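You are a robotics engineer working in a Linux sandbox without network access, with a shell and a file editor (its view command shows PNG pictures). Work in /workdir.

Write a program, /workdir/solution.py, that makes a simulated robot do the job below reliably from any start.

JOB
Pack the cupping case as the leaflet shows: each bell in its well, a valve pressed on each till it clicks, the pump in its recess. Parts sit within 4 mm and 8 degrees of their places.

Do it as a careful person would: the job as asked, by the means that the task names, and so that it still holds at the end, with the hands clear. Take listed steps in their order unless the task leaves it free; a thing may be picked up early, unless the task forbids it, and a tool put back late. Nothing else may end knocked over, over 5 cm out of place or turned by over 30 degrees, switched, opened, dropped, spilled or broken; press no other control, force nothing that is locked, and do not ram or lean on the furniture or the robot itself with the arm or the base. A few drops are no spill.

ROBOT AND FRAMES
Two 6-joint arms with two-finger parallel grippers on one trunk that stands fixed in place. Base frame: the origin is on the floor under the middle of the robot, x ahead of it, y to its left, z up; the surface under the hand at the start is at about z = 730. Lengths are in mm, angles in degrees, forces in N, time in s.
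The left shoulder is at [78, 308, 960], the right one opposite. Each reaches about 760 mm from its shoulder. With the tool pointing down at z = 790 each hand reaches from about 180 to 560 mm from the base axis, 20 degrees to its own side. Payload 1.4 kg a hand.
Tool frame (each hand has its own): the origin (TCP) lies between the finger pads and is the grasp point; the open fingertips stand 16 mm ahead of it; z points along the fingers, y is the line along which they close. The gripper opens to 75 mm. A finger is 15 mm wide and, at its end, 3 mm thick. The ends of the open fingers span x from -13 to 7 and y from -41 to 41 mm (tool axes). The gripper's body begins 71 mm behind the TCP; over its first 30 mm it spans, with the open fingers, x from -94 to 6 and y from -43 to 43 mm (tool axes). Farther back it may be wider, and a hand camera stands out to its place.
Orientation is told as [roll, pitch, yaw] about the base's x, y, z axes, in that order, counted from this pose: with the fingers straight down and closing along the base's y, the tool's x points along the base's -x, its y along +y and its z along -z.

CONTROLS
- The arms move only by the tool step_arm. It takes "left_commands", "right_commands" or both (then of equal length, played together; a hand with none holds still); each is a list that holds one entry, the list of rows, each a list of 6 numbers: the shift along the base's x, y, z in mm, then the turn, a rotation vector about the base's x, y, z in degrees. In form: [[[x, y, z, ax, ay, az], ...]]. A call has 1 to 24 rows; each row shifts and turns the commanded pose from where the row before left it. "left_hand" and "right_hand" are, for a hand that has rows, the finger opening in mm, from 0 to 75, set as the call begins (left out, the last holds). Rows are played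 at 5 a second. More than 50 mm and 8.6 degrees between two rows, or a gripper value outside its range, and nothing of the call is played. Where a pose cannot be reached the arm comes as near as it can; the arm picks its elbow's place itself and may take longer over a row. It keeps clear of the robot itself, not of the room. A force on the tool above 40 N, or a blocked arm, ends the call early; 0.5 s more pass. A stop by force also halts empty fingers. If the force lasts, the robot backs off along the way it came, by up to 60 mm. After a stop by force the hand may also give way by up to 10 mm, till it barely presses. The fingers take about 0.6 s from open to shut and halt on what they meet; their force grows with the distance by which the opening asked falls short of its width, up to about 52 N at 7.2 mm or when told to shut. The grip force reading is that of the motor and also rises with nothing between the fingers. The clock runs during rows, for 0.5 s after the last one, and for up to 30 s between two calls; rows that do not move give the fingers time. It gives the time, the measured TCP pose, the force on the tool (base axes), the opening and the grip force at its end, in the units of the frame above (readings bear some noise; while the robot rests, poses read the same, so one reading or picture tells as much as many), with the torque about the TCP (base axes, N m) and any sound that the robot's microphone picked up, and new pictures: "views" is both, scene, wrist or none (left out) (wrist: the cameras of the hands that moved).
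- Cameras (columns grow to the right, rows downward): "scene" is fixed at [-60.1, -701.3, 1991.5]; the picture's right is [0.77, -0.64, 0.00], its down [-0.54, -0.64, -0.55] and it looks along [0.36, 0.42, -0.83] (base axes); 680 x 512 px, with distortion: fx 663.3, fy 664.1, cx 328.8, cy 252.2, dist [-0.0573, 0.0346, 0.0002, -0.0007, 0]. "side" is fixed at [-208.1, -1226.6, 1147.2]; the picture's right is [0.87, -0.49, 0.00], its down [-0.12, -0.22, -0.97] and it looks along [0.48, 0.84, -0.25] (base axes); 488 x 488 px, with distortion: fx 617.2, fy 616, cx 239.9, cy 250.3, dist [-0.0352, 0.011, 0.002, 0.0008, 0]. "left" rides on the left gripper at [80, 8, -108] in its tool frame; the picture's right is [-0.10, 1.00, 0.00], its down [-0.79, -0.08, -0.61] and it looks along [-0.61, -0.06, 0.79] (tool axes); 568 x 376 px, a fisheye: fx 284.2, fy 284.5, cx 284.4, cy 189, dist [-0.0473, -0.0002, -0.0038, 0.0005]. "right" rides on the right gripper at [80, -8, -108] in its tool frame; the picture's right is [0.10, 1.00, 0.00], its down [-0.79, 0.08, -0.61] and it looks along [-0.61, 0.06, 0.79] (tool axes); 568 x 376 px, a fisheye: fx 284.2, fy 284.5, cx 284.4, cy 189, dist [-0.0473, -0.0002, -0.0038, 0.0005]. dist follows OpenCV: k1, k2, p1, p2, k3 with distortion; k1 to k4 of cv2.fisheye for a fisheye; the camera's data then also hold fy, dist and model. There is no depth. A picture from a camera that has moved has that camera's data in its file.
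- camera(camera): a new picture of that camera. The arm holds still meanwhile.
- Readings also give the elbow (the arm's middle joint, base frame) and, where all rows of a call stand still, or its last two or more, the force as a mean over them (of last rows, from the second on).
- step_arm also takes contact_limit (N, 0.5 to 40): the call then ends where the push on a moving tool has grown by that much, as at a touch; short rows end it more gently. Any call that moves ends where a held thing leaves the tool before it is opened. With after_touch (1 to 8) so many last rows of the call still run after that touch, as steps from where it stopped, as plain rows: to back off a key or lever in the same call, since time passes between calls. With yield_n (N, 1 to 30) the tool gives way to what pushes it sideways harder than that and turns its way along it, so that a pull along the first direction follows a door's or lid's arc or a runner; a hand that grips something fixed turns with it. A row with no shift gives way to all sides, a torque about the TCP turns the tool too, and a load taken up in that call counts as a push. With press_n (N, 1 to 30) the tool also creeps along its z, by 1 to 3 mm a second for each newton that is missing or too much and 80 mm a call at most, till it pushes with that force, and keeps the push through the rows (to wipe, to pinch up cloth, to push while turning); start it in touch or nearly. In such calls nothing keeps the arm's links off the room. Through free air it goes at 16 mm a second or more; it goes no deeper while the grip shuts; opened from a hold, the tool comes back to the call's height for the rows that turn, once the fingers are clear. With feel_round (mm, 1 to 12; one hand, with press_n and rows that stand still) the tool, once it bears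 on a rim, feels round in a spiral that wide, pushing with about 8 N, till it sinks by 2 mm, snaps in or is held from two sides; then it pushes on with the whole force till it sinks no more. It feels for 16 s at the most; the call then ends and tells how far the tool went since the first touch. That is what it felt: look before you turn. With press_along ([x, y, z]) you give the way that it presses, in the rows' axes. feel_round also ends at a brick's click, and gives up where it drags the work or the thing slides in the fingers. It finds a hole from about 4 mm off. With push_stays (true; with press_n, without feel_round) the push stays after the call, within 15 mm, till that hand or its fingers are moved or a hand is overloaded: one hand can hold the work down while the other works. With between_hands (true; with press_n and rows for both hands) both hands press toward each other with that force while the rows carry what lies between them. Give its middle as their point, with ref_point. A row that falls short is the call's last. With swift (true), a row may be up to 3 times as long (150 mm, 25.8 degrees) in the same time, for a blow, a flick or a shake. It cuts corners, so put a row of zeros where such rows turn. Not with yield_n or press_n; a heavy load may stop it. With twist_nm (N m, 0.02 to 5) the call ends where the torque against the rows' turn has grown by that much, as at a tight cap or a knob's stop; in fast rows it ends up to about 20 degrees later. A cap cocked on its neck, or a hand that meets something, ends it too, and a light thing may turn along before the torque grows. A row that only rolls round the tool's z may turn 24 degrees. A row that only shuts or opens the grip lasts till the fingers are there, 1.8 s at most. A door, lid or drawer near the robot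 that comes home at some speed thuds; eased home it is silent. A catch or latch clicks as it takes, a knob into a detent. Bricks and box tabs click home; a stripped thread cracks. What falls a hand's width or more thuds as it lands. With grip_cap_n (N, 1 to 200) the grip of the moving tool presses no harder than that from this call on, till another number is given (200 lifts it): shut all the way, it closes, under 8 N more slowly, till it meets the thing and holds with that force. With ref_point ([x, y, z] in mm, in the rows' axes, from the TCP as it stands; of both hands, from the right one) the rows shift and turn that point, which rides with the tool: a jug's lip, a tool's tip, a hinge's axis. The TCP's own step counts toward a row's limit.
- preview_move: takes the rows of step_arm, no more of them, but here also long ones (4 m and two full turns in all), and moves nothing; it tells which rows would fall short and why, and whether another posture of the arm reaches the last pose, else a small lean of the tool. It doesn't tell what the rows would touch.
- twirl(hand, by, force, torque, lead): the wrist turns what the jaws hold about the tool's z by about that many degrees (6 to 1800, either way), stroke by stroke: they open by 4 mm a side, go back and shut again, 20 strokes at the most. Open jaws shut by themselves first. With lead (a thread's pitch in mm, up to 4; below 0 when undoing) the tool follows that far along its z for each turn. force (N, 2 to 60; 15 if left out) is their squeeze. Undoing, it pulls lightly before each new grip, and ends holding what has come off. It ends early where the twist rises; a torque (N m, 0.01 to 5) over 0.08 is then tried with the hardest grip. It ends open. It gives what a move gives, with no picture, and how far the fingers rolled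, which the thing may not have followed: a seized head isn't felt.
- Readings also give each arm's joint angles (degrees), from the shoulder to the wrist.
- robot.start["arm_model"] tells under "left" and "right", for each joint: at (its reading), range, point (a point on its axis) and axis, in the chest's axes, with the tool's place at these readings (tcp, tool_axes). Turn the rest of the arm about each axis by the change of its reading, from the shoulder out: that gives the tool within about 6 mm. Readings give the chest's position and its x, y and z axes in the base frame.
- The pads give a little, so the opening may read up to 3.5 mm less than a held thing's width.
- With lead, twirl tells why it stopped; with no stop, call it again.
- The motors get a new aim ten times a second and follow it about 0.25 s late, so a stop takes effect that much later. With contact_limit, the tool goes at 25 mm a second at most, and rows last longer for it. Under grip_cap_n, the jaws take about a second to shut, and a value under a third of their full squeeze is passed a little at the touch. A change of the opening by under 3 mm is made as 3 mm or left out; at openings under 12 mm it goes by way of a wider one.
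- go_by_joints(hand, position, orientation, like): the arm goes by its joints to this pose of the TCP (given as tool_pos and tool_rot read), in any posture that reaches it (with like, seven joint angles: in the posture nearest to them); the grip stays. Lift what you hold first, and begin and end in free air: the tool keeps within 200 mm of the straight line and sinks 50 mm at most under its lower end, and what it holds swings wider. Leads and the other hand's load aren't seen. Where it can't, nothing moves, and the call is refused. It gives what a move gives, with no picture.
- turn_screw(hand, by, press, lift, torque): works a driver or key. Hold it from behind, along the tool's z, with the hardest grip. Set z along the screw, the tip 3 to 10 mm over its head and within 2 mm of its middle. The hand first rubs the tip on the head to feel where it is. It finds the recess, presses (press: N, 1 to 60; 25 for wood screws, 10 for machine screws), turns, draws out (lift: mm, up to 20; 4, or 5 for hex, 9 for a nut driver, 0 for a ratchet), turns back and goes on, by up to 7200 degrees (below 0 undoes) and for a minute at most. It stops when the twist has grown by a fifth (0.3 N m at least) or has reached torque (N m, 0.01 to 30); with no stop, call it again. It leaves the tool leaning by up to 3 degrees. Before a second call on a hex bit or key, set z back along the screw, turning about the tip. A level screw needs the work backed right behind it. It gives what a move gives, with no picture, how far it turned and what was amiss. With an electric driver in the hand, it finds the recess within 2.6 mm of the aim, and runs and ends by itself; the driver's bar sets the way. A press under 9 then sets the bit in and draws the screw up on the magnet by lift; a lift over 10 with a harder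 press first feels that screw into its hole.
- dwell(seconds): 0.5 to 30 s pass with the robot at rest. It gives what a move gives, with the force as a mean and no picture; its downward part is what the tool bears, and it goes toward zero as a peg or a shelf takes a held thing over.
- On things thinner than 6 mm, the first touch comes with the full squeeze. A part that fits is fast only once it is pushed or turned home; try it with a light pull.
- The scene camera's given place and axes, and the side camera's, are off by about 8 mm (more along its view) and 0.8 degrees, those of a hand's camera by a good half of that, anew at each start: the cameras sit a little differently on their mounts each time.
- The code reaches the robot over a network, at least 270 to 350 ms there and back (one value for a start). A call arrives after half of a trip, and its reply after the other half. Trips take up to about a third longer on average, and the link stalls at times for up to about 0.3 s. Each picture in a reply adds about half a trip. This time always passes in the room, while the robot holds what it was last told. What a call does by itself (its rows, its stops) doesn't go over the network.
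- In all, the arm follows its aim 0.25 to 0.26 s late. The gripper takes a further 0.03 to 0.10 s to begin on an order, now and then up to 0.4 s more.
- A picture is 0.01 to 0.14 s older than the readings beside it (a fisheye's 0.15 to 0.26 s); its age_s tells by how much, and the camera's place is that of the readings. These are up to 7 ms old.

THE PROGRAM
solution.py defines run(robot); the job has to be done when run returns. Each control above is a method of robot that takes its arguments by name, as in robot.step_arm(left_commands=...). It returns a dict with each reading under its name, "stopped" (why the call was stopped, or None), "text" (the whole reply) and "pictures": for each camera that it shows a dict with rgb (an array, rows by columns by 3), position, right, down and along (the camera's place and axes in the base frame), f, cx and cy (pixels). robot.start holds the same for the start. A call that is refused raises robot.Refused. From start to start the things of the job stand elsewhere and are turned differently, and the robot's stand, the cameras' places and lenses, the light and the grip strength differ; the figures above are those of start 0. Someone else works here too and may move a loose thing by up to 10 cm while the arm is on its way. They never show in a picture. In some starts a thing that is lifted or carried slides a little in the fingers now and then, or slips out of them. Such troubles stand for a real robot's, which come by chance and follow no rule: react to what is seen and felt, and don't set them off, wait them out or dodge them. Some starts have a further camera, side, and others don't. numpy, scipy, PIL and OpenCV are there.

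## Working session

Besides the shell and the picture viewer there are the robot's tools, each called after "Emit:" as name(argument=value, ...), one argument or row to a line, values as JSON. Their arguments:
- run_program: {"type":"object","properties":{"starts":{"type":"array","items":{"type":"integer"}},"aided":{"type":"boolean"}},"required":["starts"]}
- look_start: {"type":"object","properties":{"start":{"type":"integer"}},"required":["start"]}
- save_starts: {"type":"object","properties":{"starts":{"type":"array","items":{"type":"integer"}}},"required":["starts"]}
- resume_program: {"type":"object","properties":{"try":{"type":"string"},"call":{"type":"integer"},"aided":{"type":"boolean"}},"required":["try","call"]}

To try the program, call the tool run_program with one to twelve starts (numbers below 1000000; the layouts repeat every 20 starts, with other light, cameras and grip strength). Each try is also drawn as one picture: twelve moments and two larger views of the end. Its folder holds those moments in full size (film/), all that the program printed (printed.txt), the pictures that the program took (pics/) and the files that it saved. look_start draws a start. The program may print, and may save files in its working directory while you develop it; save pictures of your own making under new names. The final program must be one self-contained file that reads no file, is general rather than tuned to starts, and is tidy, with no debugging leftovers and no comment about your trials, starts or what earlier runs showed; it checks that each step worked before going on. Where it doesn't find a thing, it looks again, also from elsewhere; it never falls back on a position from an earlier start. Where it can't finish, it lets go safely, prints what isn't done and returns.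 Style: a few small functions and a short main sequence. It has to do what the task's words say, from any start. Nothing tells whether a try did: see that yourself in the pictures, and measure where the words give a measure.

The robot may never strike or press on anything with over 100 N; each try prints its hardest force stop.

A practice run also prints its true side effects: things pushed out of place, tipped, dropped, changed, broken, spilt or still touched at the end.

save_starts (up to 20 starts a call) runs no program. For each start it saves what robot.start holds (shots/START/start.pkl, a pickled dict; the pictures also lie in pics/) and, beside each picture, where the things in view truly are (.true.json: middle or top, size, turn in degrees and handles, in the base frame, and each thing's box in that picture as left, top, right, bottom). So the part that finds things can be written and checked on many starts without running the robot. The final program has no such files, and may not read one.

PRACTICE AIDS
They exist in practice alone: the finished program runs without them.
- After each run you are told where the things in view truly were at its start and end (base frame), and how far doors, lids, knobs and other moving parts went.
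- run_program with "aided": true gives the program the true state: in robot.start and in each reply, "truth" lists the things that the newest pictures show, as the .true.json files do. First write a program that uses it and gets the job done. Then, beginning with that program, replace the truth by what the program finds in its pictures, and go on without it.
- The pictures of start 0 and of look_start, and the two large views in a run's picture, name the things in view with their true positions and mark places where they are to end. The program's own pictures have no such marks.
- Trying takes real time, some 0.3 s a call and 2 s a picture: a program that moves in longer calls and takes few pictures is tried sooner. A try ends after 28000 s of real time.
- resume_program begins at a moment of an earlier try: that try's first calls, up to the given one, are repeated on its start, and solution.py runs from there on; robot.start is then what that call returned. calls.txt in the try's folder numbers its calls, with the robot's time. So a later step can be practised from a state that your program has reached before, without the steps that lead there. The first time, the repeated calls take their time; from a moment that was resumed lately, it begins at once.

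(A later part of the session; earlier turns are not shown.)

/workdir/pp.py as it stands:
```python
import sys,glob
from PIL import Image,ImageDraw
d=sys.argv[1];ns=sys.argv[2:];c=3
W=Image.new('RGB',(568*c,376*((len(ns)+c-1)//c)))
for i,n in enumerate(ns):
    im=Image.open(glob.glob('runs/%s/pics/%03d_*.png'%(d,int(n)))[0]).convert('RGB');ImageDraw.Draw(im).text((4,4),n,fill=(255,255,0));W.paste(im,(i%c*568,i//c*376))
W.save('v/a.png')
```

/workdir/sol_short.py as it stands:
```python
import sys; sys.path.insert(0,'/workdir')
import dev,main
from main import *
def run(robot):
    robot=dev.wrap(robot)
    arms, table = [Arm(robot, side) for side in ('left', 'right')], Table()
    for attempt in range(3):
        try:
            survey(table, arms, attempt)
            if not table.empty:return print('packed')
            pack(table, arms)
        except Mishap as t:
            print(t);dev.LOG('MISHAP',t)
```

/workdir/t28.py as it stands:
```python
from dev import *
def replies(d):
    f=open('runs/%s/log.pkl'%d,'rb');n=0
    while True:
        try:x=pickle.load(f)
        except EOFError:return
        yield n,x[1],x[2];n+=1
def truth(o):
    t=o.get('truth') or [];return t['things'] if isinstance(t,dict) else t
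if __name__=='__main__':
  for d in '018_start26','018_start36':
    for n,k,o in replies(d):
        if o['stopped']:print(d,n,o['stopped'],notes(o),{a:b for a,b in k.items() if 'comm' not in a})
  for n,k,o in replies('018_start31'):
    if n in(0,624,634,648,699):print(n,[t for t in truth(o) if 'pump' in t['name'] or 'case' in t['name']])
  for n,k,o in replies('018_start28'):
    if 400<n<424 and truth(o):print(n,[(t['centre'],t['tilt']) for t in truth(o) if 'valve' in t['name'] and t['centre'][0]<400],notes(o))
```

Emit:
run_program(
  starts=[239,240,244,249,250,251,253,255,256,257,258,242],
  aided=false,
)

```text
start 239: the program ran to its end; ended at 2579 s after 1166 calls; force stops 0; side effects: none; picture: runs/025_start239/film.png
truly, at the start (base frame, mm): cupping case middle [530.0, 0.0, 744.0], turned -90.0 degrees; medium cupping bell middle [520.0, 285.0, 766.0], turned -20.0 degrees; large cupping bell middle [415.0, 291.0, 766.0], turned 171.0 degrees; large cupping bell middle [597.0, 378.0, 766.0], turned -62.0 degrees; large cupping bell middle [492.0, 482.0, 762.0], turned -95.0 degrees; small cupping bell middle [619.0, 213.0, 766.0], turned -39.0 degrees; small cupping bell middle [506.0, 215.0, 766.0], turned 69.0 degrees; medium cupping bell middle [638.0, 277.0, 766.0], turned -95.0 degrees; medium cupping bell middle [500.0, 391.0, 766.0], turned 0.0 degrees; hand pump middle [484.0, -290.0, 750.0], turned -5.0 degrees; cup valve middle [354.0, -106.0, 738.0], turned -4.0 degrees; cup valve middle [368.0, -156.0, 738.0], turned 178.0 degrees; cup valve middle [567.0, -428.0, 742.0], turned -28.0 degrees; cup valve middle [610.0, -395.0, 745.0], turned 0.0 degrees; cup valve middle [581.0, -187.0, 742.0], turned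 -27.0 degrees; cup valve middle [616.0, -289.0, 742.0], turned 71.0 degrees
truly, at the end (base frame, mm): cupping case middle [613.0, 8.0, 744.0], turned -83.0 degrees; medium cupping bell middle [520.0, 285.0, 766.0], turned -20.0 degrees; large cupping bell middle [420.0, 289.0, 766.0], turned 170.0 degrees; large cupping bell middle [680.0, 50.0, 767.0], turned -112.0 degrees; large cupping bell middle [688.0, -19.0, 767.0], turned -147.0 degrees; small cupping bell middle [619.0, 213.0, 766.0], turned -39.0 degrees; small cupping bell middle [506.0, 215.0, 766.0], turned 69.0 degrees; medium cupping bell middle [638.0, 277.0, 766.0], turned -95.0 degrees; medium cupping bell middle [500.0, 391.0, 766.0], turned 0.0 degrees; hand pump middle [484.0, -290.0, 750.0], turned -5.0 degrees; cup valve middle [354.0, -106.0, 738.0], turned -4.0 degrees; cup valve middle [368.0, -156.0, 738.0], turned 178.0 degrees; cup valve middle [567.0, -428.0, 742.0], turned -28.0 degrees; cup valve middle [610.0, -395.0, 745.0], turned 0.0 degrees; cup valve middle [581.0, -187.0, 742.0], turned -27.0 degrees; cup valve middle [616.0, -289.0, 742.0], turned 71.0 degrees
the case is not where it was
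the case is not where it was
the case is not where it was
the case is not where it was
no large bell was found
no large bell is within reach
no large bell is within reach
no large bell is within reach
no large bell is within reach
no large bell is within reach
no large bell was found
no large bell is within reach
no large bell is within reach
no large bell is within reach
no large bell is within reach
no large bell is within reach
no large bell is within reach
no large bell is within reach
no large bell is within reach
no large bell is within reach
not packed: large bell, medium bell, medium bell, medium bell, small bell, small bell, valve, valve, valve, valve, valve, valve, valve, valve, pump

start 240: the program ran to its end; ended at 1345 s after 843 calls; force stops 0; side effects: none; picture: runs/025_start240/film.png
truly, at the start (base frame, mm): cupping case middle [480.0, -100.0, 744.0], turned -90.0 degrees; medium cupping bell middle [480.0, 218.0, 766.0], turned -10.0 degrees; large cupping bell middle [345.0, 154.0, 766.0], turned 147.0 degrees; large cupping bell middle [550.0, 291.0, 766.0], turned 0.0 degrees; large cupping bell middle [450.0, 119.0, 766.0], turned 0.0 degrees; small cupping bell middle [548.0, 93.0, 766.0], turned -124.0 degrees; small cupping bell middle [432.0, 278.0, 766.0], turned -17.0 degrees; medium cupping bell middle [550.0, 205.0, 766.0], turned 0.0 degrees; medium cupping bell middle [412.0, 378.0, 762.0], turned -72.0 degrees; hand pump middle [376.0, -398.0, 750.0], turned 92.0 degrees; cup valve middle [551.0, -341.0, 742.0], turned -69.0 degrees; cup valve middle [442.0, -334.0, 742.0], turned -146.0 degrees; cup valve middle [521.0, -427.0, 742.0], turned -167.0 degrees; cup valve middle [562.0, -521.0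, 743.0], turned 145.0 degrees; cup valve middle [311.0, -124.0, 738.0], turned 160.0 degrees; cup valve middle [512.0, -346.0, 743.0], turned -178.0 degrees
truly, at the end (base frame, mm): cupping case middle [480.0, -100.0, 744.0], turned -90.0 degrees; medium cupping bell middle [481.0, -135.0, 767.0], turned -53.0 degrees; large cupping bell middle [551.0, -65.0, 767.0], turned 120.0 degrees; large cupping bell middle [551.0, -206.0, 767.0], turned -53.0 degrees; large cupping bell middle [551.0, -135.0, 767.0], turned -12.0 degrees; small cupping bell middle [482.0, -66.0, 767.0], turned -144.0 degrees; small cupping bell middle [483.0, 6.0, 767.0], turned -41.0 degrees; medium cupping bell middle [553.0, 5.0, 767.0], turned -19.0 degrees; medium cupping bell middle [483.0, -204.0, 767.0], turned -146.0 degrees; hand pump middle [408.0, -101.0, 758.0], turned -90.0 degrees; cup valve middle [551.0, -135.0, 801.0], turned 79.0 degrees; cup valve middle [481.0, -135.0, 801.0], turned 89.0 degrees; cup valve middle [551.0, -206.0, 801.0], turned 67.0 degrees; cup valve middle [482.0, -66.0, 801.0], turned 105.0 degrees; cup valve middle [483.0, -204.0, 801.0], turned 68.0 degrees; cup valve middle [553.0, 5.0, 801.0], turned -110.0 degrees
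a pump is not where it was
the case is packed

start 244: the program ran to its end; ended at 1443 s after 870 calls; force stops 0; side effects: none; picture: runs/025_start244/film.png
truly, at the start (base frame, mm): cupping case middle [488.0, -102.0, 744.0], turned -90.0 degrees; medium cupping bell middle [358.0, 303.0, 766.0], turned -92.0 degrees; large cupping bell middle [342.0, 218.0, 766.0], turned -13.0 degrees; large cupping bell middle [550.0, 291.0, 766.0], turned 0.0 degrees; large cupping bell middle [450.0, 119.0, 766.0], turned 0.0 degrees; small cupping bell middle [534.0, 123.0, 766.0], turned -177.0 degrees; small cupping bell middle [332.0, 386.0, 762.0], turned -137.0 degrees; medium cupping bell middle [530.0, 204.0, 766.0], turned -53.0 degrees; medium cupping bell middle [418.0, 303.0, 766.0], turned -176.0 degrees; hand pump middle [365.0, -406.0, 750.0], turned 86.0 degrees; cup valve middle [531.0, -303.0, 742.0], turned 91.0 degrees; cup valve middle [462.0, -390.0, 742.0], turned 176.0 degrees; cup valve middle [525.0, -440.0, 742.0], turned 169.0 degrees; cup valve middle [560.0, -495.0, 745.0], turned 0.0 degrees; cup valve middle [401.0, -290.0, 742.0], turned -91.0 degrees; cup valve middle [284.0, -222.0, 738.0], turned -179.0 degrees
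truly, at the end (base frame, mm): cupping case middle [488.0, -102.0, 744.0], turned -90.0 degrees; medium cupping bell middle [489.0, -138.0, 767.0], turned -132.0 degrees; large cupping bell middle [561.0, -138.0, 767.0], turned -49.0 degrees; large cupping bell middle [559.0, -209.0, 767.0], turned -50.0 degrees; large cupping bell middle [560.0, -66.0, 767.0], turned -17.0 degrees; small cupping bell middle [490.0, 2.0, 767.0], turned 178.0 degrees; small cupping bell middle [490.0, -67.0, 767.0], turned 101.0 degrees; medium cupping bell middle [561.0, 3.0, 767.0], turned -66.0 degrees; medium cupping bell middle [489.0, -207.0, 767.0], turned 128.0 degrees; hand pump middle [416.0, -101.0, 758.0], turned -90.0 degrees; cup valve middle [489.0, -207.0, 801.0], turned 57.0 degrees; cup valve middle [561.0, -138.0, 801.0], turned 80.0 degrees; cup valve middle [489.0, -138.0, 801.0], turned 72.0 degrees; cup valve middle [560.0, -66.0, 801.0], turned 49.0 degrees; cup valve middle [490.0, -67.0, 801.0], turned 105.0 degrees; cup valve middle [490.0, 2.0, 801.0], turned 79.0 degrees
a medium bell is not where it was
a medium bell is not where it was
the case is packed

start 249: the program ran to its end; ended at 1170 s after 739 calls; force stops 0; side effects: none; picture: runs/025_start249/film.png
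truly, at the start (base frame, mm): cupping case middle [389.0, -7.0, 744.0], turned -177.0 degrees; medium cupping bell middle [256.0, 469.0, 762.0], turned -61.0 degrees; large cupping bell middle [294.0, 278.0, 766.0], turned 114.0 degrees; large cupping bell middle [500.0, 391.0, 766.0], turned 0.0 degrees; large cupping bell middle [273.0, 366.0, 766.0], turned 98.0 degrees; small cupping bell middle [535.0, 204.0, 766.0], turned -8.0 degrees; small cupping bell middle [347.0, 388.0, 766.0], turned 7.0 degrees; medium cupping bell middle [500.0, 305.0, 766.0], turned 0.0 degrees; medium cupping bell middle [434.0, 201.0, 766.0], turned 111.0 degrees; hand pump middle [315.0, -306.0, 750.0], turned 86.0 degrees; cup valve middle [332.0, -155.0, 738.0], turned 176.0 degrees; cup valve middle [388.0, -219.0, 742.0], turned -116.0 degrees; cup valve middle [492.0, -361.0, 742.0], turned -38.0 degrees; cup valve middle [510.0, -395.0, 745.0], turned 0.0 degrees; cup valve middle [471.0, -189.0, 742.0], turned -16.0 degrees; cup valve middle [254.0, -215.0, 742.0], turned 51.0 degrees
truly, at the end (base frame, mm): cupping case middle [389.0, -7.0, 744.0], turned -177.0 degrees; medium cupping bell middle [283.0, -14.0, 767.0], turned -86.0 degrees; large cupping bell middle [356.0, -80.0, 767.0], turned 119.0 degrees; large cupping bell middle [426.0, -78.0, 767.0], turned -49.0 degrees; large cupping bell middle [287.0, -84.0, 767.0], turned -18.0 degrees; small cupping bell middle [423.0, -7.0, 767.0], turned -41.0 degrees; small cupping bell middle [492.0, -3.0, 767.0], turned -50.0 degrees; medium cupping bell middle [497.0, -75.0, 767.0], turned -42.0 degrees; medium cupping bell middle [353.0, -12.0, 767.0], turned 77.0 degrees; hand pump middle [385.0, 65.0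, 758.0], turned -177.0 degrees; cup valve middle [492.0, -3.0, 801.0], turned -156.0 degrees; cup valve middle [497.0, -75.0, 801.0], turned 69.0 degrees; cup valve middle [353.0, -12.0, 801.0], turned -126.0 degrees; cup valve middle [426.0, -78.0, 801.0], turned 44.0 degrees; cup valve middle [283.0, -14.0, 801.0], turned -105.0 degrees; cup valve middle [423.0, -7.0, 801.0], turned -157.0 degrees
the case is packed

start 250: the program ran to its end; ended at 1259 s after 763 calls; force stops 0; side effects: none; picture: runs/025_start250/film.png
truly, at the start (base frame, mm): cupping case middle [480.0, -3.0, 744.0], turned -88.0 degrees; medium cupping bell middle [479.0, 295.0, 766.0], turned 95.0 degrees; large cupping bell middle [319.0, 236.0, 766.0], turned 131.0 degrees; large cupping bell middle [522.0, 387.0, 766.0], turned 161.0 degrees; large cupping bell middle [450.0, 219.0, 766.0], turned 0.0 degrees; small cupping bell middle [540.0, 242.0, 766.0], turned -94.0 degrees; small cupping bell middle [347.0, 360.0, 766.0], turned 90.0 degrees; medium cupping bell middle [550.0, 305.0, 766.0], turned 0.0 degrees; medium cupping bell middle [423.0, 488.0, 762.0], turned -18.0 degrees; hand pump middle [365.0, -306.0, 750.0], turned 86.0 degrees; cup valve middle [555.0, -289.0, 743.0], turned 115.0 degrees; cup valve middle [437.0, -264.0, 742.0], turned 158.0 degrees; cup valve middle [563.0, -423.0, 743.0], turned -161.0 degrees; cup valve middle [537.0, -381.0, 743.0], turned 116.0 degrees; cup valve middle [447.0, -190.0, 743.0], turned 145.0 degrees; cup valve middle [315.0, -218.0, 742.0], turned 13.0 degrees
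truly, at the end (base frame, mm): cupping case middle [480.0, -3.0, 744.0], turned -88.0 degrees; medium cupping bell middle [484.0, -38.0, 767.0], turned 43.0 degrees; large cupping bell middle [555.0, -34.0, 767.0], turned 99.0 degrees; large cupping bell middle [557.0, -105.0, 767.0], turned 83.0 degrees; large cupping bell middle [551.0, 34.0, 767.0], turned -17.0 degrees; small cupping bell middle [481.0, 31.0, 767.0], turned -128.0 degrees; small cupping bell middle [477.0, 102.0, 767.0], turned 55.0 degrees; medium cupping bell middle [548.0, 105.0, 767.0], turned -34.0 degrees; medium cupping bell middle [487.0, -109.0, 767.0], turned -147.0 degrees; hand pump middle [408.0, -6.0, 758.0], turned -87.0 degrees; cup valve middle [555.0, -34.0, 801.0], turned 106.0 degrees; cup valve middle [557.0, -105.0, 801.0], turned -173.0 degrees; cup valve middle [481.0, 31.0, 801.0], turned 138.0 degrees; cup valve middle [548.0, 105.0, 801.0], turned 140.0 degrees; cup valve middle [477.0, 102.0, 801.0], turned 136.0 degrees; cup valve middle [487.0, -109.0, 801.0], turned 78.0 degrees
a medium bell is not where it was
the case is packed

start 251: the program ran to its end; ended at 1160 s after 751 calls; force stops 0; side effects: none; picture: runs/025_start251/film.png
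truly, at the start (base frame, mm): cupping case middle [447.0, 46.0, 744.0], turned -91.0 degrees; medium cupping bell middle [400.0, 410.0, 766.0], turned 77.0 degrees; large cupping bell middle [396.0, 287.0, 766.0], turned 172.0 degrees; large cupping bell middle [500.0, 441.0, 766.0], turned 0.0 degrees; large cupping bell middle [297.0, 360.0, 766.0], turned 25.0 degrees; small cupping bell middle [474.0, 336.0, 766.0], turned 7.0 degrees; small cupping bell middle [360.0, 528.0, 762.0], turned -13.0 degrees; medium cupping bell middle [535.0, 376.0, 766.0], turned 78.0 degrees; medium cupping bell middle [442.0, 520.0, 762.0], turned 51.0 degrees; hand pump middle [272.0, -194.0, 750.0], turned 93.0 degrees; cup valve middle [247.0, -36.0, 738.0], turned 79.0 degrees; cup valve middle [473.0, -161.0, 742.0], turned -99.0 degrees; cup valve middle [487.0, -270.0, 742.0], turned -94.0 degrees; cup valve middle [486.0, -313.0, 742.0], turned 139.0 degrees; cup valve middle [244.0, 10.0, 738.0], turned 126.0 degrees; cup valve middle [390.0, -234.0, 742.0], turned 59.0 degrees
truly, at the end (base frame, mm): cupping case middle [448.0, 44.0, 744.0], turned -91.0 degrees; medium cupping bell middle [449.0, 10.0, 767.0], turned 10.0 degrees; large cupping bell middle [522.0, 79.0, 767.0], turned 167.0 degrees; large cupping bell middle [519.0, 9.0, 767.0], turned -12.0 degrees; large cupping bell middle [520.0, -63.0, 767.0], turned -83.0 degrees; small cupping bell middle [451.0, 151.0, 767.0], turned -11.0 degrees; small cupping bell middle [451.0, 79.0, 767.0], turned -43.0 degrees; medium cupping bell middle [448.0, -62.0, 767.0], turned 1.0 degrees; medium cupping bell middle [521.0, 148.0, 767.0], turned 37.0 degrees; hand pump middle [375.0, 46.0, 761.0], turned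 -90.0 degrees; cup valve middle [451.0, 151.0, 801.0], turned -86.0 degrees; cup valve middle [449.0, 10.0, 801.0], turned -128.0 degrees; cup valve middle [521.0, 148.0, 801.0], turned -61.0 degrees; cup valve middle [448.0, -62.0, 801.0], turned -41.0 degrees; cup valve middle [451.0, 79.0, 801.0], turned -50.0 degrees; cup valve middle [519.0, 9.0, 801.0], turned -73.0 degrees
the case is packed

start 253: the program ran to its end; ended at 1322 s after 798 calls; force stops 0; side effects: none; picture: runs/025_start253/film.png
truly, at the start (base frame, mm): cupping case middle [511.0, 122.0, 744.0], turned -85.0 degrees; medium cupping bell middle [456.0, 448.0, 766.0], turned 65.0 degrees; large cupping bell middle [368.0, 410.0, 766.0], turned 67.0 degrees; large cupping bell middle [575.0, 507.0, 766.0], turned -165.0 degrees; large cupping bell middle [452.0, 349.0, 766.0], turned 2.0 degrees; small cupping bell middle [555.0, 341.0, 766.0], turned 77.0 degrees; small cupping bell middle [328.0, 489.0, 766.0], turned -71.0 degrees; medium cupping bell middle [558.0, 410.0, 766.0], turned -1.0 degrees; medium cupping bell middle [405.0, 531.0, 766.0], turned -133.0 degrees; hand pump middle [365.0, -206.0, 750.0], turned 86.0 degrees; cup valve middle [444.0, -105.0, 742.0], turned -96.0 degrees; cup valve middle [559.0, -138.0, 742.0], turned 122.0 degrees; cup valve middle [516.0, -300.0, 742.0], turned -145.0 degrees; cup valve middle [553.0, -206.0, 742.0], turned 172.0 degrees; cup valve middle [555.0, -91.0, 742.0], turned 167.0 degrees; cup valve middle [308.0, -160.0, 742.0], turned -57.0 degrees
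truly, at the end (base frame, mm): cupping case middle [511.0, 123.0, 744.0], turned -85.0 degrees; medium cupping bell middle [574.0, 234.0, 767.0], turned 32.0 degrees; large cupping bell middle [584.0, 96.0, 767.0], turned 61.0 degrees; large cupping bell middle [593.0, 26.0, 767.0], turned 98.0 degrees; large cupping bell middle [579.0, 165.0, 767.0], turned -21.0 degrees; small cupping bell middle [509.0, 159.0, 767.0], turned 64.0 degrees; small cupping bell middle [505.0, 228.0, 767.0], turned -114.0 degrees; medium cupping bell middle [517.0, 88.0, 767.0], turned -31.0 degrees; medium cupping bell middle [524.0, 17.0, 767.0], turned -176.0 degrees; hand pump middle [441.0, 119.0, 758.0], turned -85.0 degrees; cup valve middle [593.0, 26.0, 801.0], turned -147.0 degrees; cup valve middle [524.0, 17.0, 801.0], turned -153.0 degrees; cup valve middle [584.0, 96.0, 801.0], turned 155.0 degrees; cup valve middle [574.0, 234.0, 801.0], turned 166.0 degrees; cup valve middle [517.0, 88.0, 801.0], turned 143.0 degrees; cup valve middle [509.0, 159.0, 801.0], turned 47.0 degrees
a medium bell is not where it was
the case is packed

start 255: the program ran to its end; ended at 1939 s after 1118 calls; force stops 0; side effects: none; picture: runs/025_start255/film.png
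truly, at the start (base frame, mm): cupping case middle [455.0, 89.0, 744.0], turned 8.0 degrees; medium cupping bell middle [471.0, 573.0, 762.0], turned 142.0 degrees; large cupping bell middle [302.0, 579.0, 762.0], turned -103.0 degrees; large cupping bell middle [570.0, 456.0, 766.0], turned -32.0 degrees; large cupping bell middle [318.0, 389.0, 766.0], turned 51.0 degrees; small cupping bell middle [568.0, 269.0, 766.0], turned 90.0 degrees; small cupping bell middle [350.0, 475.0, 766.0], turned -1.0 degrees; medium cupping bell middle [523.0, 358.0, 766.0], turned -46.0 degrees; medium cupping bell middle [422.0, 277.0, 766.0], turned 51.0 degrees; hand pump middle [390.0, -163.0, 750.0], turned -79.0 degrees; cup valve middle [543.0, -102.0, 742.0], turned -87.0 degrees; cup valve middle [301.0, -84.0, 742.0], turned -97.0 degrees; cup valve middle [560.0, -235.0, 745.0], turned 0.0 degrees; cup valve middle [560.0, -295.0, 745.0], turned 0.0 degrees; cup valve middle [509.0, -90.0, 742.0], turned 70.0 degrees; cup valve middle [522.0, -187.0, 742.0], turned 147.0 degrees
truly, at the end (base frame, mm): cupping case middle [455.0, 89.0, 744.0], turned 8.0 degrees; medium cupping bell middle [557.0, 107.0, 767.0], turned 50.0 degrees; large cupping bell middle [478.0, 165.0, 767.0], turned 124.0 degrees; large cupping bell middle [550.0, 175.0, 767.0], turned -74.0 degrees; large cupping bell middle [409.0, 153.0, 767.0], turned -2.0 degrees; small cupping bell middle [419.0, 87.0, 767.0], turned 59.0 degrees; small cupping bell middle [350.0, 77.0, 767.0], turned -70.0 degrees; medium cupping bell middle [488.0, 97.0, 767.0], turned -75.0 degrees; medium cupping bell middle [340.0, 146.0, 767.0], turned 22.0 degrees; hand pump middle [466.0, 18.0, 758.0],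 turned 9.0 degrees; cup valve middle [488.0, 97.0, 801.0], turned -61.0 degrees; cup valve middle [419.0, 87.0, 801.0], turned -63.0 degrees; cup valve middle [478.0, 165.0, 801.0], turned 140.0 degrees; cup valve middle [409.0, 153.0, 801.0], turned 50.0 degrees; cup valve middle [350.0, 77.0, 801.0], turned -77.0 degrees; cup valve middle [340.0, 146.0, 801.0], turned -85.0 degrees
a valve is not where it was
a pump does not seem to sit in its place
no pump is within reach
a pump does not seem to sit in its place
no pump was found
a pump does not seem to sit in its place
the case is packed

start 256: the program ran to its end; ended at 1312 s after 814 calls; force stops 0; side effects: none; picture: runs/025_start256/film.png
truly, at the start (base frame, mm): cupping case middle [455.0, 49.0, 744.0], turned -88.0 degrees; medium cupping bell middle [362.0, 357.0, 766.0], turned -15.0 degrees; large cupping bell middle [278.0, 304.0, 766.0], turned 43.0 degrees; large cupping bell middle [525.0, 428.0, 766.0], turned 133.0 degrees; large cupping bell middle [400.0, 269.0, 766.0], turned 0.0 degrees; small cupping bell middle [486.0, 287.0, 766.0], turned -43.0 degrees; small cupping bell middle [465.0, 530.0, 762.0], turned -10.0 degrees; medium cupping bell middle [500.0, 355.0, 766.0], turned 0.0 degrees; medium cupping bell middle [309.0, 433.0, 766.0], turned 152.0 degrees; hand pump middle [315.0, -256.0, 750.0], turned 86.0 degrees; cup valve middle [419.0, -205.0, 742.0], turned 150.0 degrees; cup valve middle [476.0, -233.0, 742.0], turned 14.0 degrees; cup valve middle [479.0, -368.0, 742.0], turned 95.0 degrees; cup valve middle [505.0, -314.0, 742.0], turned -142.0 degrees; cup valve middle [511.0, -139.0, 742.0], turned 124.0 degrees; cup valve middle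 [257.0, -137.0, 742.0], turned 67.0 degrees
truly, at the end (base frame, mm): cupping case middle [456.0, 49.0, 744.0], turned -88.0 degrees; medium cupping bell middle [523.0, 157.0, 767.0], turned -52.0 degrees; large cupping bell middle [533.0, -52.0, 767.0], turned -75.0 degrees; large cupping bell middle [530.0, 16.0, 767.0], turned 86.0 degrees; large cupping bell middle [527.0, 87.0, 767.0], turned -15.0 degrees; small cupping bell middle [453.0, 154.0, 767.0], turned -89.0 degrees; small cupping bell middle [455.0, 85.0, 767.0], turned 21.0 degrees; medium cupping bell middle [458.0, 15.0, 767.0], turned -54.0 degrees; medium cupping bell middle [461.0, -55.0, 767.0], turned 64.0 degrees; hand pump middle [383.0, 48.0, 758.0], turned -88.0 degrees; cup valve middle [533.0, -52.0, 801.0], turned -72.0 degrees; cup valve middle [461.0, -55.0, 801.0], turned -136.0 degrees; cup valve middle [530.0, 16.0, 801.0], turned -85.0 degrees; cup valve middle [527.0, 87.0, 801.0], turned 164.0 degrees; cup valve middle [453.0, 154.0, 801.0], turned 132.0 degrees; cup valve middle [455.0, 85.0, 801.0], turned -16.0 degrees
a valve is not where it was
the case is packed

start 257: the program ran to its end; ended at 1257 s after 846 calls; force stops 0; side effects: none; picture: runs/025_start257/film.png
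truly, at the start (base frame, mm): cupping case middle [339.0, -54.0, 744.0], turned -170.0 degrees; medium cupping bell middle [200.0, 420.0, 762.0], turned 4.0 degrees; large cupping bell middle [225.0, 194.0, 766.0], turned 76.0 degrees; large cupping bell middle [450.0, 341.0, 766.0], turned 0.0 degrees; large cupping bell middle [357.0, 267.0, 766.0], turned -33.0 degrees; small cupping bell middle [467.0, 145.0, 766.0], turned -167.0 degrees; small cupping bell middle [412.0, 148.0, 766.0], turned -166.0 degrees; medium cupping bell middle [450.0, 255.0, 766.0], turned 0.0 degrees; medium cupping bell middle [247.0, 288.0, 766.0], turned -91.0 degrees; hand pump middle [280.0, -354.0, 750.0], turned 88.0 degrees; cup valve middle [428.0, -280.0, 742.0], turned -179.0 degrees; cup valve middle [438.0, -327.0, 742.0], turned 29.0 degrees; cup valve middle [443.0, -366.0, 742.0], turned 125.0 degrees; cup valve middle [440.0, -457.0, 742.0], turned -177.0 degrees; cup valve middle [373.0, -325.0, 742.0], turned -174.0 degrees; cup valve middle [395.0, -238.0, 742.0], turned -116.0 degrees
truly, at the end (base frame, mm): cupping case middle [339.0, -54.0, 744.0], turned -170.0 degrees; medium cupping bell middle [235.0, -74.0, 767.0], turned 23.0 degrees; large cupping bell middle [247.0, -144.0, 767.0], turned 148.0 degrees; large cupping bell middle [316.0, -132.0, 767.0], turned -56.0 degrees; large cupping bell middle [384.0, -119.0, 767.0], turned -73.0 degrees; small cupping bell middle [373.0, -51.0, 767.0], turned 157.0 degrees; small cupping bell middle [442.0, -39.0, 767.0], turned -179.0 degrees; medium cupping bell middle [453.0, -107.0, 767.0], turned -48.0 degrees; medium cupping bell middle [303.0, -62.0, 767.0], turned -73.0 degrees; hand pump middle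 [326.0, 17.0, 758.0], turned -169.0 degrees; cup valve middle [303.0, -62.0, 801.0], turned -49.0 degrees; cup valve middle [373.0, -51.0, 801.0], turned -141.0 degrees; cup valve middle [442.0, -39.0, 801.0], turned 64.0 degrees; cup valve middle [453.0, -107.0, 801.0], turned 97.0 degrees; cup valve middle [384.0, -119.0, 801.0], turned 14.0 degrees; cup valve middle [316.0, -132.0, 801.0], turned -129.0 degrees
the case is packed

start 258: the program ran to its end; ended at 1518 s after 939 calls; force stops 0; side effects: none; picture: runs/025_start258/film.png
truly, at the start (base frame, mm): cupping case middle [397.0, 115.0, 744.0], turned -89.0 degrees; medium cupping bell middle [351.0, 438.0, 766.0], turned 90.0 degrees; large cupping bell middle [258.0, 331.0, 766.0], turned 13.0 degrees; large cupping bell middle [445.0, 524.0, 766.0], turned 33.0 degrees; large cupping bell middle [387.0, 368.0, 766.0], turned -151.0 degrees; small cupping bell middle [514.0, 332.0, 766.0], turned -72.0 degrees; small cupping bell middle [405.0, 453.0, 766.0], turned 177.0 degrees; medium cupping bell middle [478.0, 434.0, 766.0], turned 2.0 degrees; medium cupping bell middle [247.0, 410.0, 766.0], turned 169.0 degrees; hand pump middle [265.0, -206.0, 750.0], turned 86.0 degrees; cup valve middle [210.0, 7.0, 738.0], turned 11.0 degrees; cup valve middle [334.0, -104.0, 743.0], turned 121.0 degrees; cup valve middle [440.0, -233.0, 743.0], turned 173.0 degrees; cup valve middle [460.0, -295.0, 745.0], turned 0.0 degrees; cup valve middle [392.0, -95.0, 742.0], turned -109.0 degrees; cup valve middle [234.0, -44.0, 738.0], turned -99.0 degrees
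truly, at the end (base frame, mm): cupping case middle [396.0, 115.0, 744.0], turned -89.0 degrees; medium cupping bell middle [466.0, 220.0, 767.0], turned 19.0 degrees; large cupping bell middle [469.0, 9.0, 767.0], turned -110.0 degrees; large cupping bell middle [466.0, 150.0, 767.0], turned -11.0 degrees; large cupping bell middle [468.0, 80.0, 767.0], turned 165.0 degrees; small cupping bell middle [397.0, 150.0, 767.0], turned -161.0 degrees; small cupping bell middle [396.0, 221.0, 767.0], turned 137.0 degrees; medium cupping bell middle [397.0, 81.0, 767.0], turned -40.0 degrees; medium cupping bell middle [398.0, 9.0, 767.0], turned 47.0 degrees; hand pump middle [325.0, 114.0, 758.0], turned -89.0 degrees; cup valve middle [397.0, 150.0, 801.0], turned -36.0 degrees; cup valve middle [468.0, 80.0, 801.0], turned 5.0 degrees; cup valve middle [469.0, 9.0, 801.0], turned 47.0 degrees; cup valve middle [466.0, 150.0, 801.0], turned 53.0 degrees; cup valve middle [398.0, 9.0, 801.0], turned 5.0 degrees; cup valve middle [396.0, 221.0, 801.0], turned 6.0 degrees
a valve is not where it was
the case is packed

start 242: the program ran to its end; ended at 1356 s after 831 calls; force stops 0; side effects: none; picture: runs/025_start242/film.png
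truly, at the start (base frame, mm): cupping case middle [518.0, -46.0, 744.0], turned 95.0 degrees; medium cupping bell middle [434.0, 289.0, 766.0], turned 43.0 degrees; large cupping bell middle [331.0, 154.0, 766.0], turned 178.0 degrees; large cupping bell middle [550.0, 341.0, 766.0], turned 0.0 degrees; large cupping bell middle [410.0, 171.0, 766.0], turned 87.0 degrees; small cupping bell middle [538.0, 157.0, 766.0], turned 167.0 degrees; small cupping bell middle [313.0, 355.0, 766.0], turned 118.0 degrees; medium cupping bell middle [550.0, 255.0, 766.0], turned 0.0 degrees; medium cupping bell middle [474.0, 432.0, 762.0], turned 31.0 degrees; hand pump middle [365.0, -356.0, 750.0], turned 86.0 degrees; cup valve middle [345.0, -95.0, 738.0], turned 110.0 degrees; cup valve middle [553.0, -270.0, 742.0], turned 91.0 degrees; cup valve middle [528.0, -400.0, 742.0], turned 170.0 degrees; cup valve middle [541.0, -468.0, 742.0], turned -23.0 degrees; cup valve middle [306.0, -306.0, 742.0], turned 92.0 degrees; cup valve middle [430.0, -256.0, 742.0], turned -138.0 degrees
truly, at the end (base frame, mm): cupping case middle [517.0, -45.0, 744.0], turned 95.0 degrees; medium cupping bell middle [513.0, -9.0, 767.0], turned 3.0 degrees; large cupping bell middle [446.0, -87.0, 767.0], turned 150.0 degrees; large cupping bell middle [435.0, 55.0, 767.0], turned -52.0 degrees; large cupping bell middle [442.0, -16.0, 767.0], turned 72.0 degrees; small cupping bell middle [523.0, -150.0, 767.0], turned 140.0 degrees; small cupping bell middle [517.0, -81.0, 767.0], turned 31.0 degrees; medium cupping bell middle [453.0, -157.0, 767.0], turned -46.0 degrees; medium cupping bell middle [506.0, 58.0, 767.0], turned -75.0 degrees; hand pump middle [590.0, -41.0,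 758.0], turned 95.0 degrees; cup valve middle [446.0, -87.0, 801.0], turned -146.0 degrees; cup valve middle [506.0, 58.0, 801.0], turned -144.0 degrees; cup valve middle [442.0, -16.0, 801.0], turned 93.0 degrees; cup valve middle [517.0, -81.0, 801.0], turned 119.0 degrees; cup valve middle [523.0, -150.0, 801.0], turned -177.0 degrees; cup valve middle [513.0, -9.0, 801.0], turned 82.0 degrees
the fingers did not get round a valve
the case is packed
```

```bash
cd /workdir && python3 - <<'E'
import glob
from PIL import Image,ImageDraw
def n(s):return int(s.split('/')[-1].split('_')[0])
g=sorted(glob.glob('runs/025_start239/pics/*.png'),key=n);print([n(x) for x in g[24:70]])
f=sorted(glob.glob('runs/025_start251/pics/*.png'),key=n);print([n(x) for x in f[-32:]])
fl=sorted(glob.glob('runs/025_start239/film/*.png'));print([x[-10:] for x in fl])
W=Image.new('RGB',(1280,800))
for i,x in enumerate([fl[1],fl[2],fl[3],fl[-1]]):
    im=Image.open(x).convert('RGB');ImageDraw.Draw(im).text((4,4),x[-11:],fill=(255,255,0));W.paste(im,(i%2*640,i//2*400))
W.save('v/a.png')
E
```

```text
[60, 62, 65, 67, 73, 84, 100, 102, 104, 107, 109, 111, 114, 116, 118, 121, 123, 125, 129, 131, 133, 135, 138, 140, 142, 145, 147, 149, 152, 154, 158, 167, 183, 185, 187, 189, 191, 194, 196, 198, 200, 202, 205, 207, 210, 212]
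[685, 696, 705, 715, 731, 734, 744, 757, 760, 762, 764, 766, 768, 770, 772, 774, 776, 778, 780, 782, 786, 788, 790, 792, 794, 796, 798, 800, 802, 804, 806, 808]
['/00_0s.png', '01_53s.png', '2_136s.png', '3_217s.png', '4_363s.png', '5_600s.png', '6_927s.png', '_1146s.png', '_1419s.png', '_1745s.png', '_2143s.png', '_2579s.png']
```

View /workdir/v/a.png

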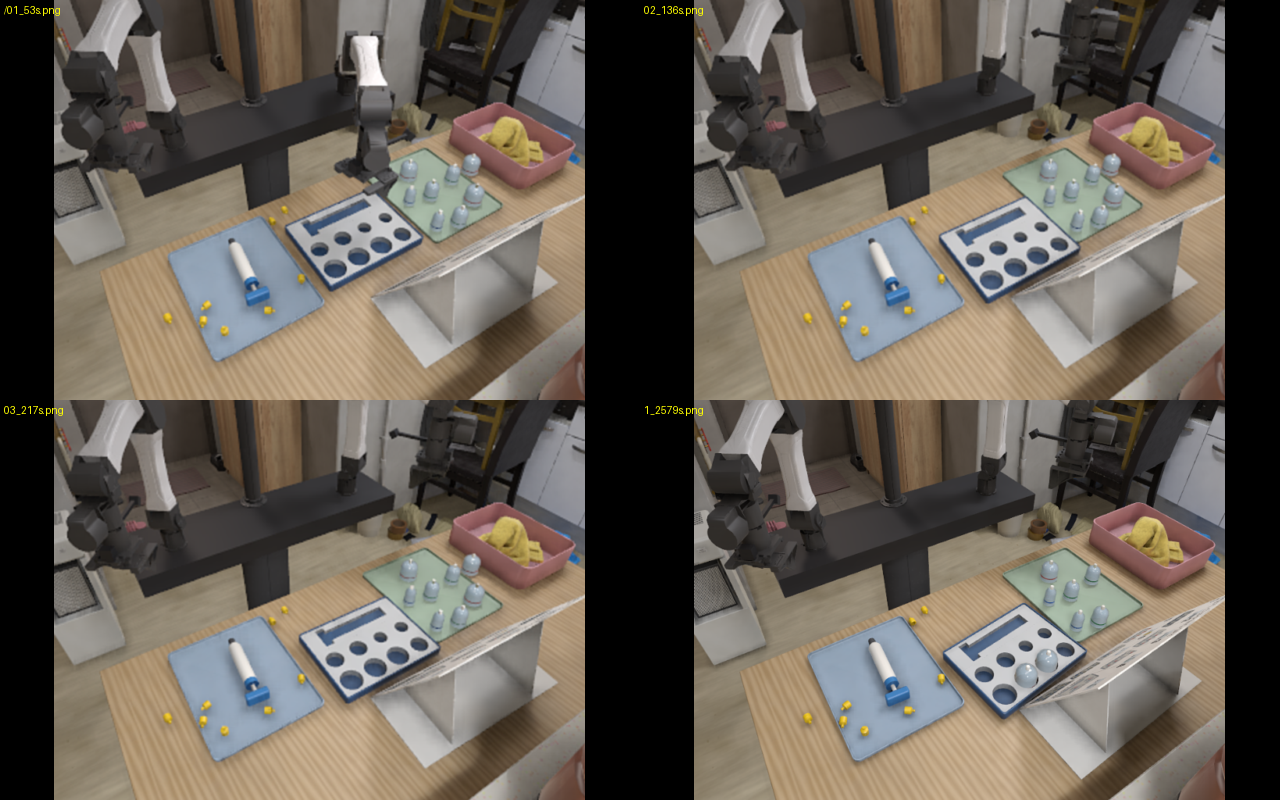

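```bash
cd /workdir && sed -i 's/range(3)/range(5)/' sol_short.py && cp sol_short.py solution.py && python3 pp.py 025_start251 744 757 776 780 802 806
```

```text
(no output)
```

View /workdir/v/a.png

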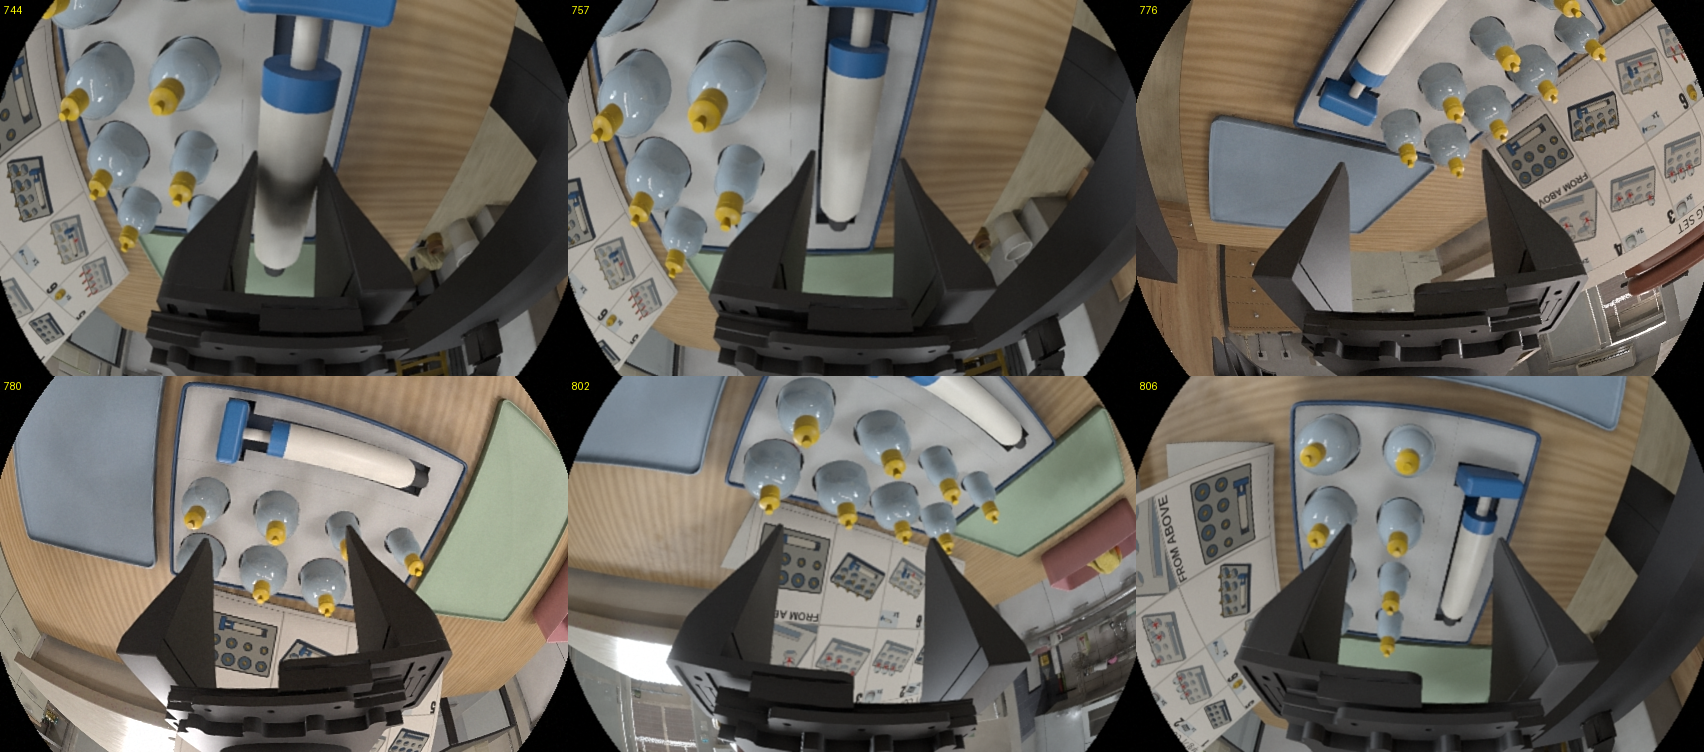

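Emit:
run_program(
  starts=[239,251],
  aided=true,
)

```text
start 239: the program ran to its end; ended at 876 s after 469 calls; force stops 0; side effects: none; picture: runs/026_start239/film.png
truly, at the start (base frame, mm): cupping case middle [530.0, 0.0, 744.0], turned -90.0 degrees; medium cupping bell middle [520.0, 285.0, 766.0], turned -20.0 degrees; large cupping bell middle [415.0, 291.0, 766.0], turned 171.0 degrees; large cupping bell middle [597.0, 378.0, 766.0], turned -62.0 degrees; large cupping bell middle [492.0, 482.0, 762.0], turned -95.0 degrees; small cupping bell middle [619.0, 213.0, 766.0], turned -39.0 degrees; small cupping bell middle [506.0, 215.0, 766.0], turned 69.0 degrees; medium cupping bell middle [638.0, 277.0, 766.0], turned -95.0 degrees; medium cupping bell middle [500.0, 391.0, 766.0], turned 0.0 degrees; hand pump middle [484.0, -290.0, 750.0], turned -5.0 degrees; cup valve middle [354.0, -106.0, 738.0], turned -4.0 degrees; cup valve middle [368.0, -156.0, 738.0], turned 178.0 degrees; cup valve middle [567.0, -428.0, 742.0], turned -28.0 degrees; cup valve middle [610.0, -395.0, 745.0], turned 0.0 degrees; cup valve middle [581.0, -187.0, 742.0], turned -27.0 degrees; cup valve middle [616.0, -289.0, 742.0], turned 71.0 degrees
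truly, at the end (base frame, mm): cupping case middle [555.0, -3.0, 744.0], turned -90.0 degrees; medium cupping bell middle [520.0, 285.0, 766.0], turned -20.0 degrees; large cupping bell middle [628.0, -37.0, 767.0], turned 155.0 degrees; large cupping bell middle [628.0, 31.0, 767.0], turned -100.0 degrees; large cupping bell middle [370.0, -7.0, 762.0], turned -71.0 degrees; small cupping bell middle [619.0, 213.0, 766.0], turned -39.0 degrees; small cupping bell middle [506.0, 215.0, 766.0], turned 69.0 degrees; medium cupping bell middle [638.0, 277.0, 766.0], turned -95.0 degrees; medium cupping bell middle [500.0, 391.0, 766.0], turned 0.0 degrees; hand pump middle [484.0, -290.0, 750.0], turned -5.0 degrees; cup valve middle [354.0, -106.0, 738.0], turned -4.0 degrees; cup valve middle [368.0, -156.0, 738.0], turned 178.0 degrees; cup valve middle [567.0, -428.0, 742.0], turned -28.0 degrees; cup valve middle [610.0, -395.0, 745.0], turned 0.0 degrees; cup valve middle [581.0, -187.0, 742.0], turned -27.0 degrees; cup valve middle [616.0, -289.0, 742.0], turned 71.0 degrees
the case is not where it was
the case is not where it was
the case is not where it was
a large bell is not where it was
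no large bell was found

start 251: the program ran to its end; ended at 1199 s after 781 calls; force stops 0; side effects: none; picture: runs/026_start251/film.png
truly, at the start (base frame, mm): cupping case middle [447.0, 46.0, 744.0], turned -91.0 degrees; medium cupping bell middle [400.0, 410.0, 766.0], turned 77.0 degrees; large cupping bell middle [396.0, 287.0, 766.0], turned 172.0 degrees; large cupping bell middle [500.0, 441.0, 766.0], turned 0.0 degrees; large cupping bell middle [297.0, 360.0, 766.0], turned 25.0 degrees; small cupping bell middle [474.0, 336.0, 766.0], turned 7.0 degrees; small cupping bell middle [360.0, 528.0, 762.0], turned -13.0 degrees; medium cupping bell middle [535.0, 376.0, 766.0], turned 78.0 degrees; medium cupping bell middle [442.0, 520.0, 762.0], turned 51.0 degrees; hand pump middle [272.0, -194.0, 750.0], turned 93.0 degrees; cup valve middle [247.0, -36.0, 738.0], turned 79.0 degrees; cup valve middle [473.0, -161.0, 742.0], turned -99.0 degrees; cup valve middle [487.0, -270.0, 742.0], turned -94.0 degrees; cup valve middle [486.0, -313.0, 742.0], turned 139.0 degrees; cup valve middle [244.0, 10.0, 738.0], turned 126.0 degrees; cup valve middle [390.0, -234.0, 742.0], turned 59.0 degrees
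truly, at the end (base frame, mm): cupping case middle [448.0, 46.0, 744.0], turned -91.0 degrees; medium cupping bell middle [522.0, 149.0, 767.0], turned 56.0 degrees; large cupping bell middle [522.0, 80.0, 767.0], turned 150.0 degrees; large cupping bell middle [518.0, 11.0, 767.0], turned -19.0 degrees; large cupping bell middle [519.0, -60.0, 767.0], turned -80.0 degrees; small cupping bell middle [450.0, 152.0, 767.0], turned -12.0 degrees; small cupping bell middle [449.0, 80.0, 767.0], turned 12.0 degrees; medium cupping bell middle [448.0, -59.0, 767.0], turned 50.0 degrees; medium cupping bell middle [449.0, 11.0, 767.0], turned 7.0 degrees; hand pump middle [374.0, 47.0, 758.0], turned -91.0 degrees; cup valve middle [450.0, 152.0, 801.0], turned -83.0 degrees; cup valve middle [448.0, -59.0, 801.0], turned -135.0 degrees; cup valve middle [522.0, 149.0, 801.0], turned -53.0 degrees; cup valve middle [449.0, 11.0, 801.0], turned -29.0 degrees; cup valve middle [449.0, 80.0, 801.0], turned -71.0 degrees; cup valve middle [518.0, 11.0, 801.0], turned -74.0 degrees
packed
```

```bash
cd /workdir && cp final_v2.py solution.py && grep -v " low \|packed\|sits\|SNAP\|plan\|shut" runs/026_start239/trace.txt | cut -c1-140; python3 - <<'E'
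from t28 import replies,truth
last=None
for n,k,o in replies('026_start239'):
    for t in truth(o) or []:
        if 'case' in t['name']:
            c=(t['centre'],t.get('turn'))
            if c!=last:print(n,round(o['t']),t['centre'],{a:b for a,b in t.items() if 'turn' in a or 'yaw' in a});last=c
E
```

```text
#54 map [548.2  25.8] 0 [0, 1, 2, 3, 0] 
#57 pick large bell left True [596.  404.9 763.7] 143 0.68 [ 0.9  0.4  1.1 -3.4] [o015]
#66   held 98 0.54 [-0.5 -2.4  0.2] slid 104 0.59 [ 0.9 -3.7  2.2] F[-3.8, 1.0, -0.2] 
#66   case None None [o017]
#78 MISHAP the case is not where it was 
#128 map [553.8  24.3] 0 [1, 0, 0, 4, 0] 
#130 pick large bell left True [594.9 404.3 764.3] 161 0.77 [-0.6  0.2  2.3  1.3] [o025]
#139   held 86 0.5 [1.1 0.4 0.3] slid 105 0.61 [ 2.3 -0.2  2.5] F[-1.9, 0.7, 0.0] 
#139   case None None [o027]
#155 MISHAP the case is not where it was 
#205 map [552.9  24. ] 0 [0, 0, 1, 3, 0] 
#207 pick large bell left True [418.4 309.7 766.1] 151 0.71 [0.9 0.3 0.4 6.1] [o035]
#216   held 90 0.52 [-0.3  1.1  0.2] slid 96 0.56 [ 0.9 -0.1  2. ] F[-4.6, 3.0, -0.8] 
#216   case None None [o037]
#228 MISHAP the case is not where it was 
#278 map [573.4  14.6] 0 [0, 0, 0, 3, 0] 
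#280 pick large bell left True [600.  403.3 765.2] 159 0.76 [ 0.2  0.8  1.3 -0.7] [o066]
#289   held 110 0.63 [1.3 1.9 0.3] slid 119 0.68 [2.1 1.8 2.2] F[0.9, -0.1, 0.1] 
#289   case (263, 1.0) [12.6  2.7  0.9 -0.1  0.   0.7] [o068]
#298   BLOCKED (0, 0) 5.34 
#300   held 94 0.54 [1.1 2.2 0.1] slid 100 0.57 [1.7 2.7 1.9] F[-0.1, -0.1, -2.1] 
#300   case (283, 0.99) [-2.4  0.5  0.7 -0.1 -0.   0.4] [o070]
#310   entered (0, 0) 0.56 
#317   case (253, 0.99) [-0.2  0.1  0.6 -0.1  0.  -0.1] [o071]
#319 pick large bell left True [417.3 309.1 765.5] 94 0.57 [ 2.4  1.3 -0.1  8.3] [o073]
#329   held 88 0.51 [-1.4 -1.4  0.5] slid 103 0.6 [-0.3 -2.1  2.5] F[-4.1, 3.3, 0.2] 
#329   case (154, 0.99) [ 0.8  0.7  0.7  0.  -0.1  0.2] [o075]
#338   BLOCKED (0, 0) 5.75 
#340   held 77 0.45 [-1.5 -1.2  0.3] slid 99 0.58 [-0.5 -2.3  2. ] F[0.5, -0.4, -0.4] 
#340   case (205, 1.0) [-1.8  0.6  0.8  0.1 -0.  -0.1] [o077]
#352   BLOCKED (0, 0) 5.31 
#354   held 82 0.48 [-1.5 -1.5  0.2] slid 95 0.56 [-0.8 -2.   1.4] F[1.3, 0.3, -1.6] 
#354   case (204, 0.99) [ 0.8 -0.7  0.6  0.1 -0.1 -0. ] [o079]
#366   BLOCKED (-1.2, 0) 5.18 
#368   held 89 0.51 [-1.3 -1.6  0.2] slid 105 0.62 [-0.6 -2.2  1.3] F[2.5, -2.3, -1.1] 
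#368   case (205, 1.0) [-5.5  2.2  0.5  0.1 -0.   0.1] [o081]
#379   BLOCKED (1.2, 0) 6.39 
#381   held 90 0.52 [-1.5 -0.9  0.4] slid 101 0.59 [-0.7 -1.8  1.5] F[0.9, -0.8, -1.0] 
#381   case (201, 0.99) [-4.8  3.3  0.8  0.1 -0.1 -0.1] [o083]
#390   entered (0, 1.2) -0.16 
#394   case (134, 0.97) [-0.5 -0.4  0.6  0.  -0.1 -0.1] [o084]
#396 pick large bell left False [483.8 504.2 763. ] 128 0.63 [2.  1.  0.5 2.5] [o086]
#405   held 124 0.71 [-0.5  1.  -0.2] slid 130 0.76 [-0.4 -0.8 -1.8] F[0.2, 0.2, 0.4] 
#411   down [-0. -0.  1.] -0.27 F[-0.8, 2.2, 2.0] 
#416 pick large bell right True [389.7   9.9 760. ] 14 0.08 [-0.   1.1  0.4 -0.4] [o088]
#419 MISHAP a large bell is not where it was 
#469 map [572.4  21.9] 2 [1, 0, 0, 4, 0] 
#469 MISHAP no large bell was found 
0 0 [530.0, 0.0, 744.0] {'yaw': -90.0}
44 88 [568.0, -9.0, 744.0] {'yaw': -90.0}
294 612 [569.0, -9.0, 744.0] {'yaw': -90.0}
295 614 [569.0, -10.0, 744.0] {'yaw': -90.0}
299 618 [566.0, -9.0, 744.0] {'yaw': -90.0}
339 671 [564.0, -8.0, 744.0] {'yaw': -90.0}
349 683 [565.0, -8.0, 744.0] {'yaw': -90.0}
350 684 [565.0, -9.0, 744.0] {'yaw': -90.0}
367 703 [560.0, -6.0, 744.0] {'yaw': -90.0}
380 718 [555.0, -3.0, 744.0] {'yaw': -90.0}
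```

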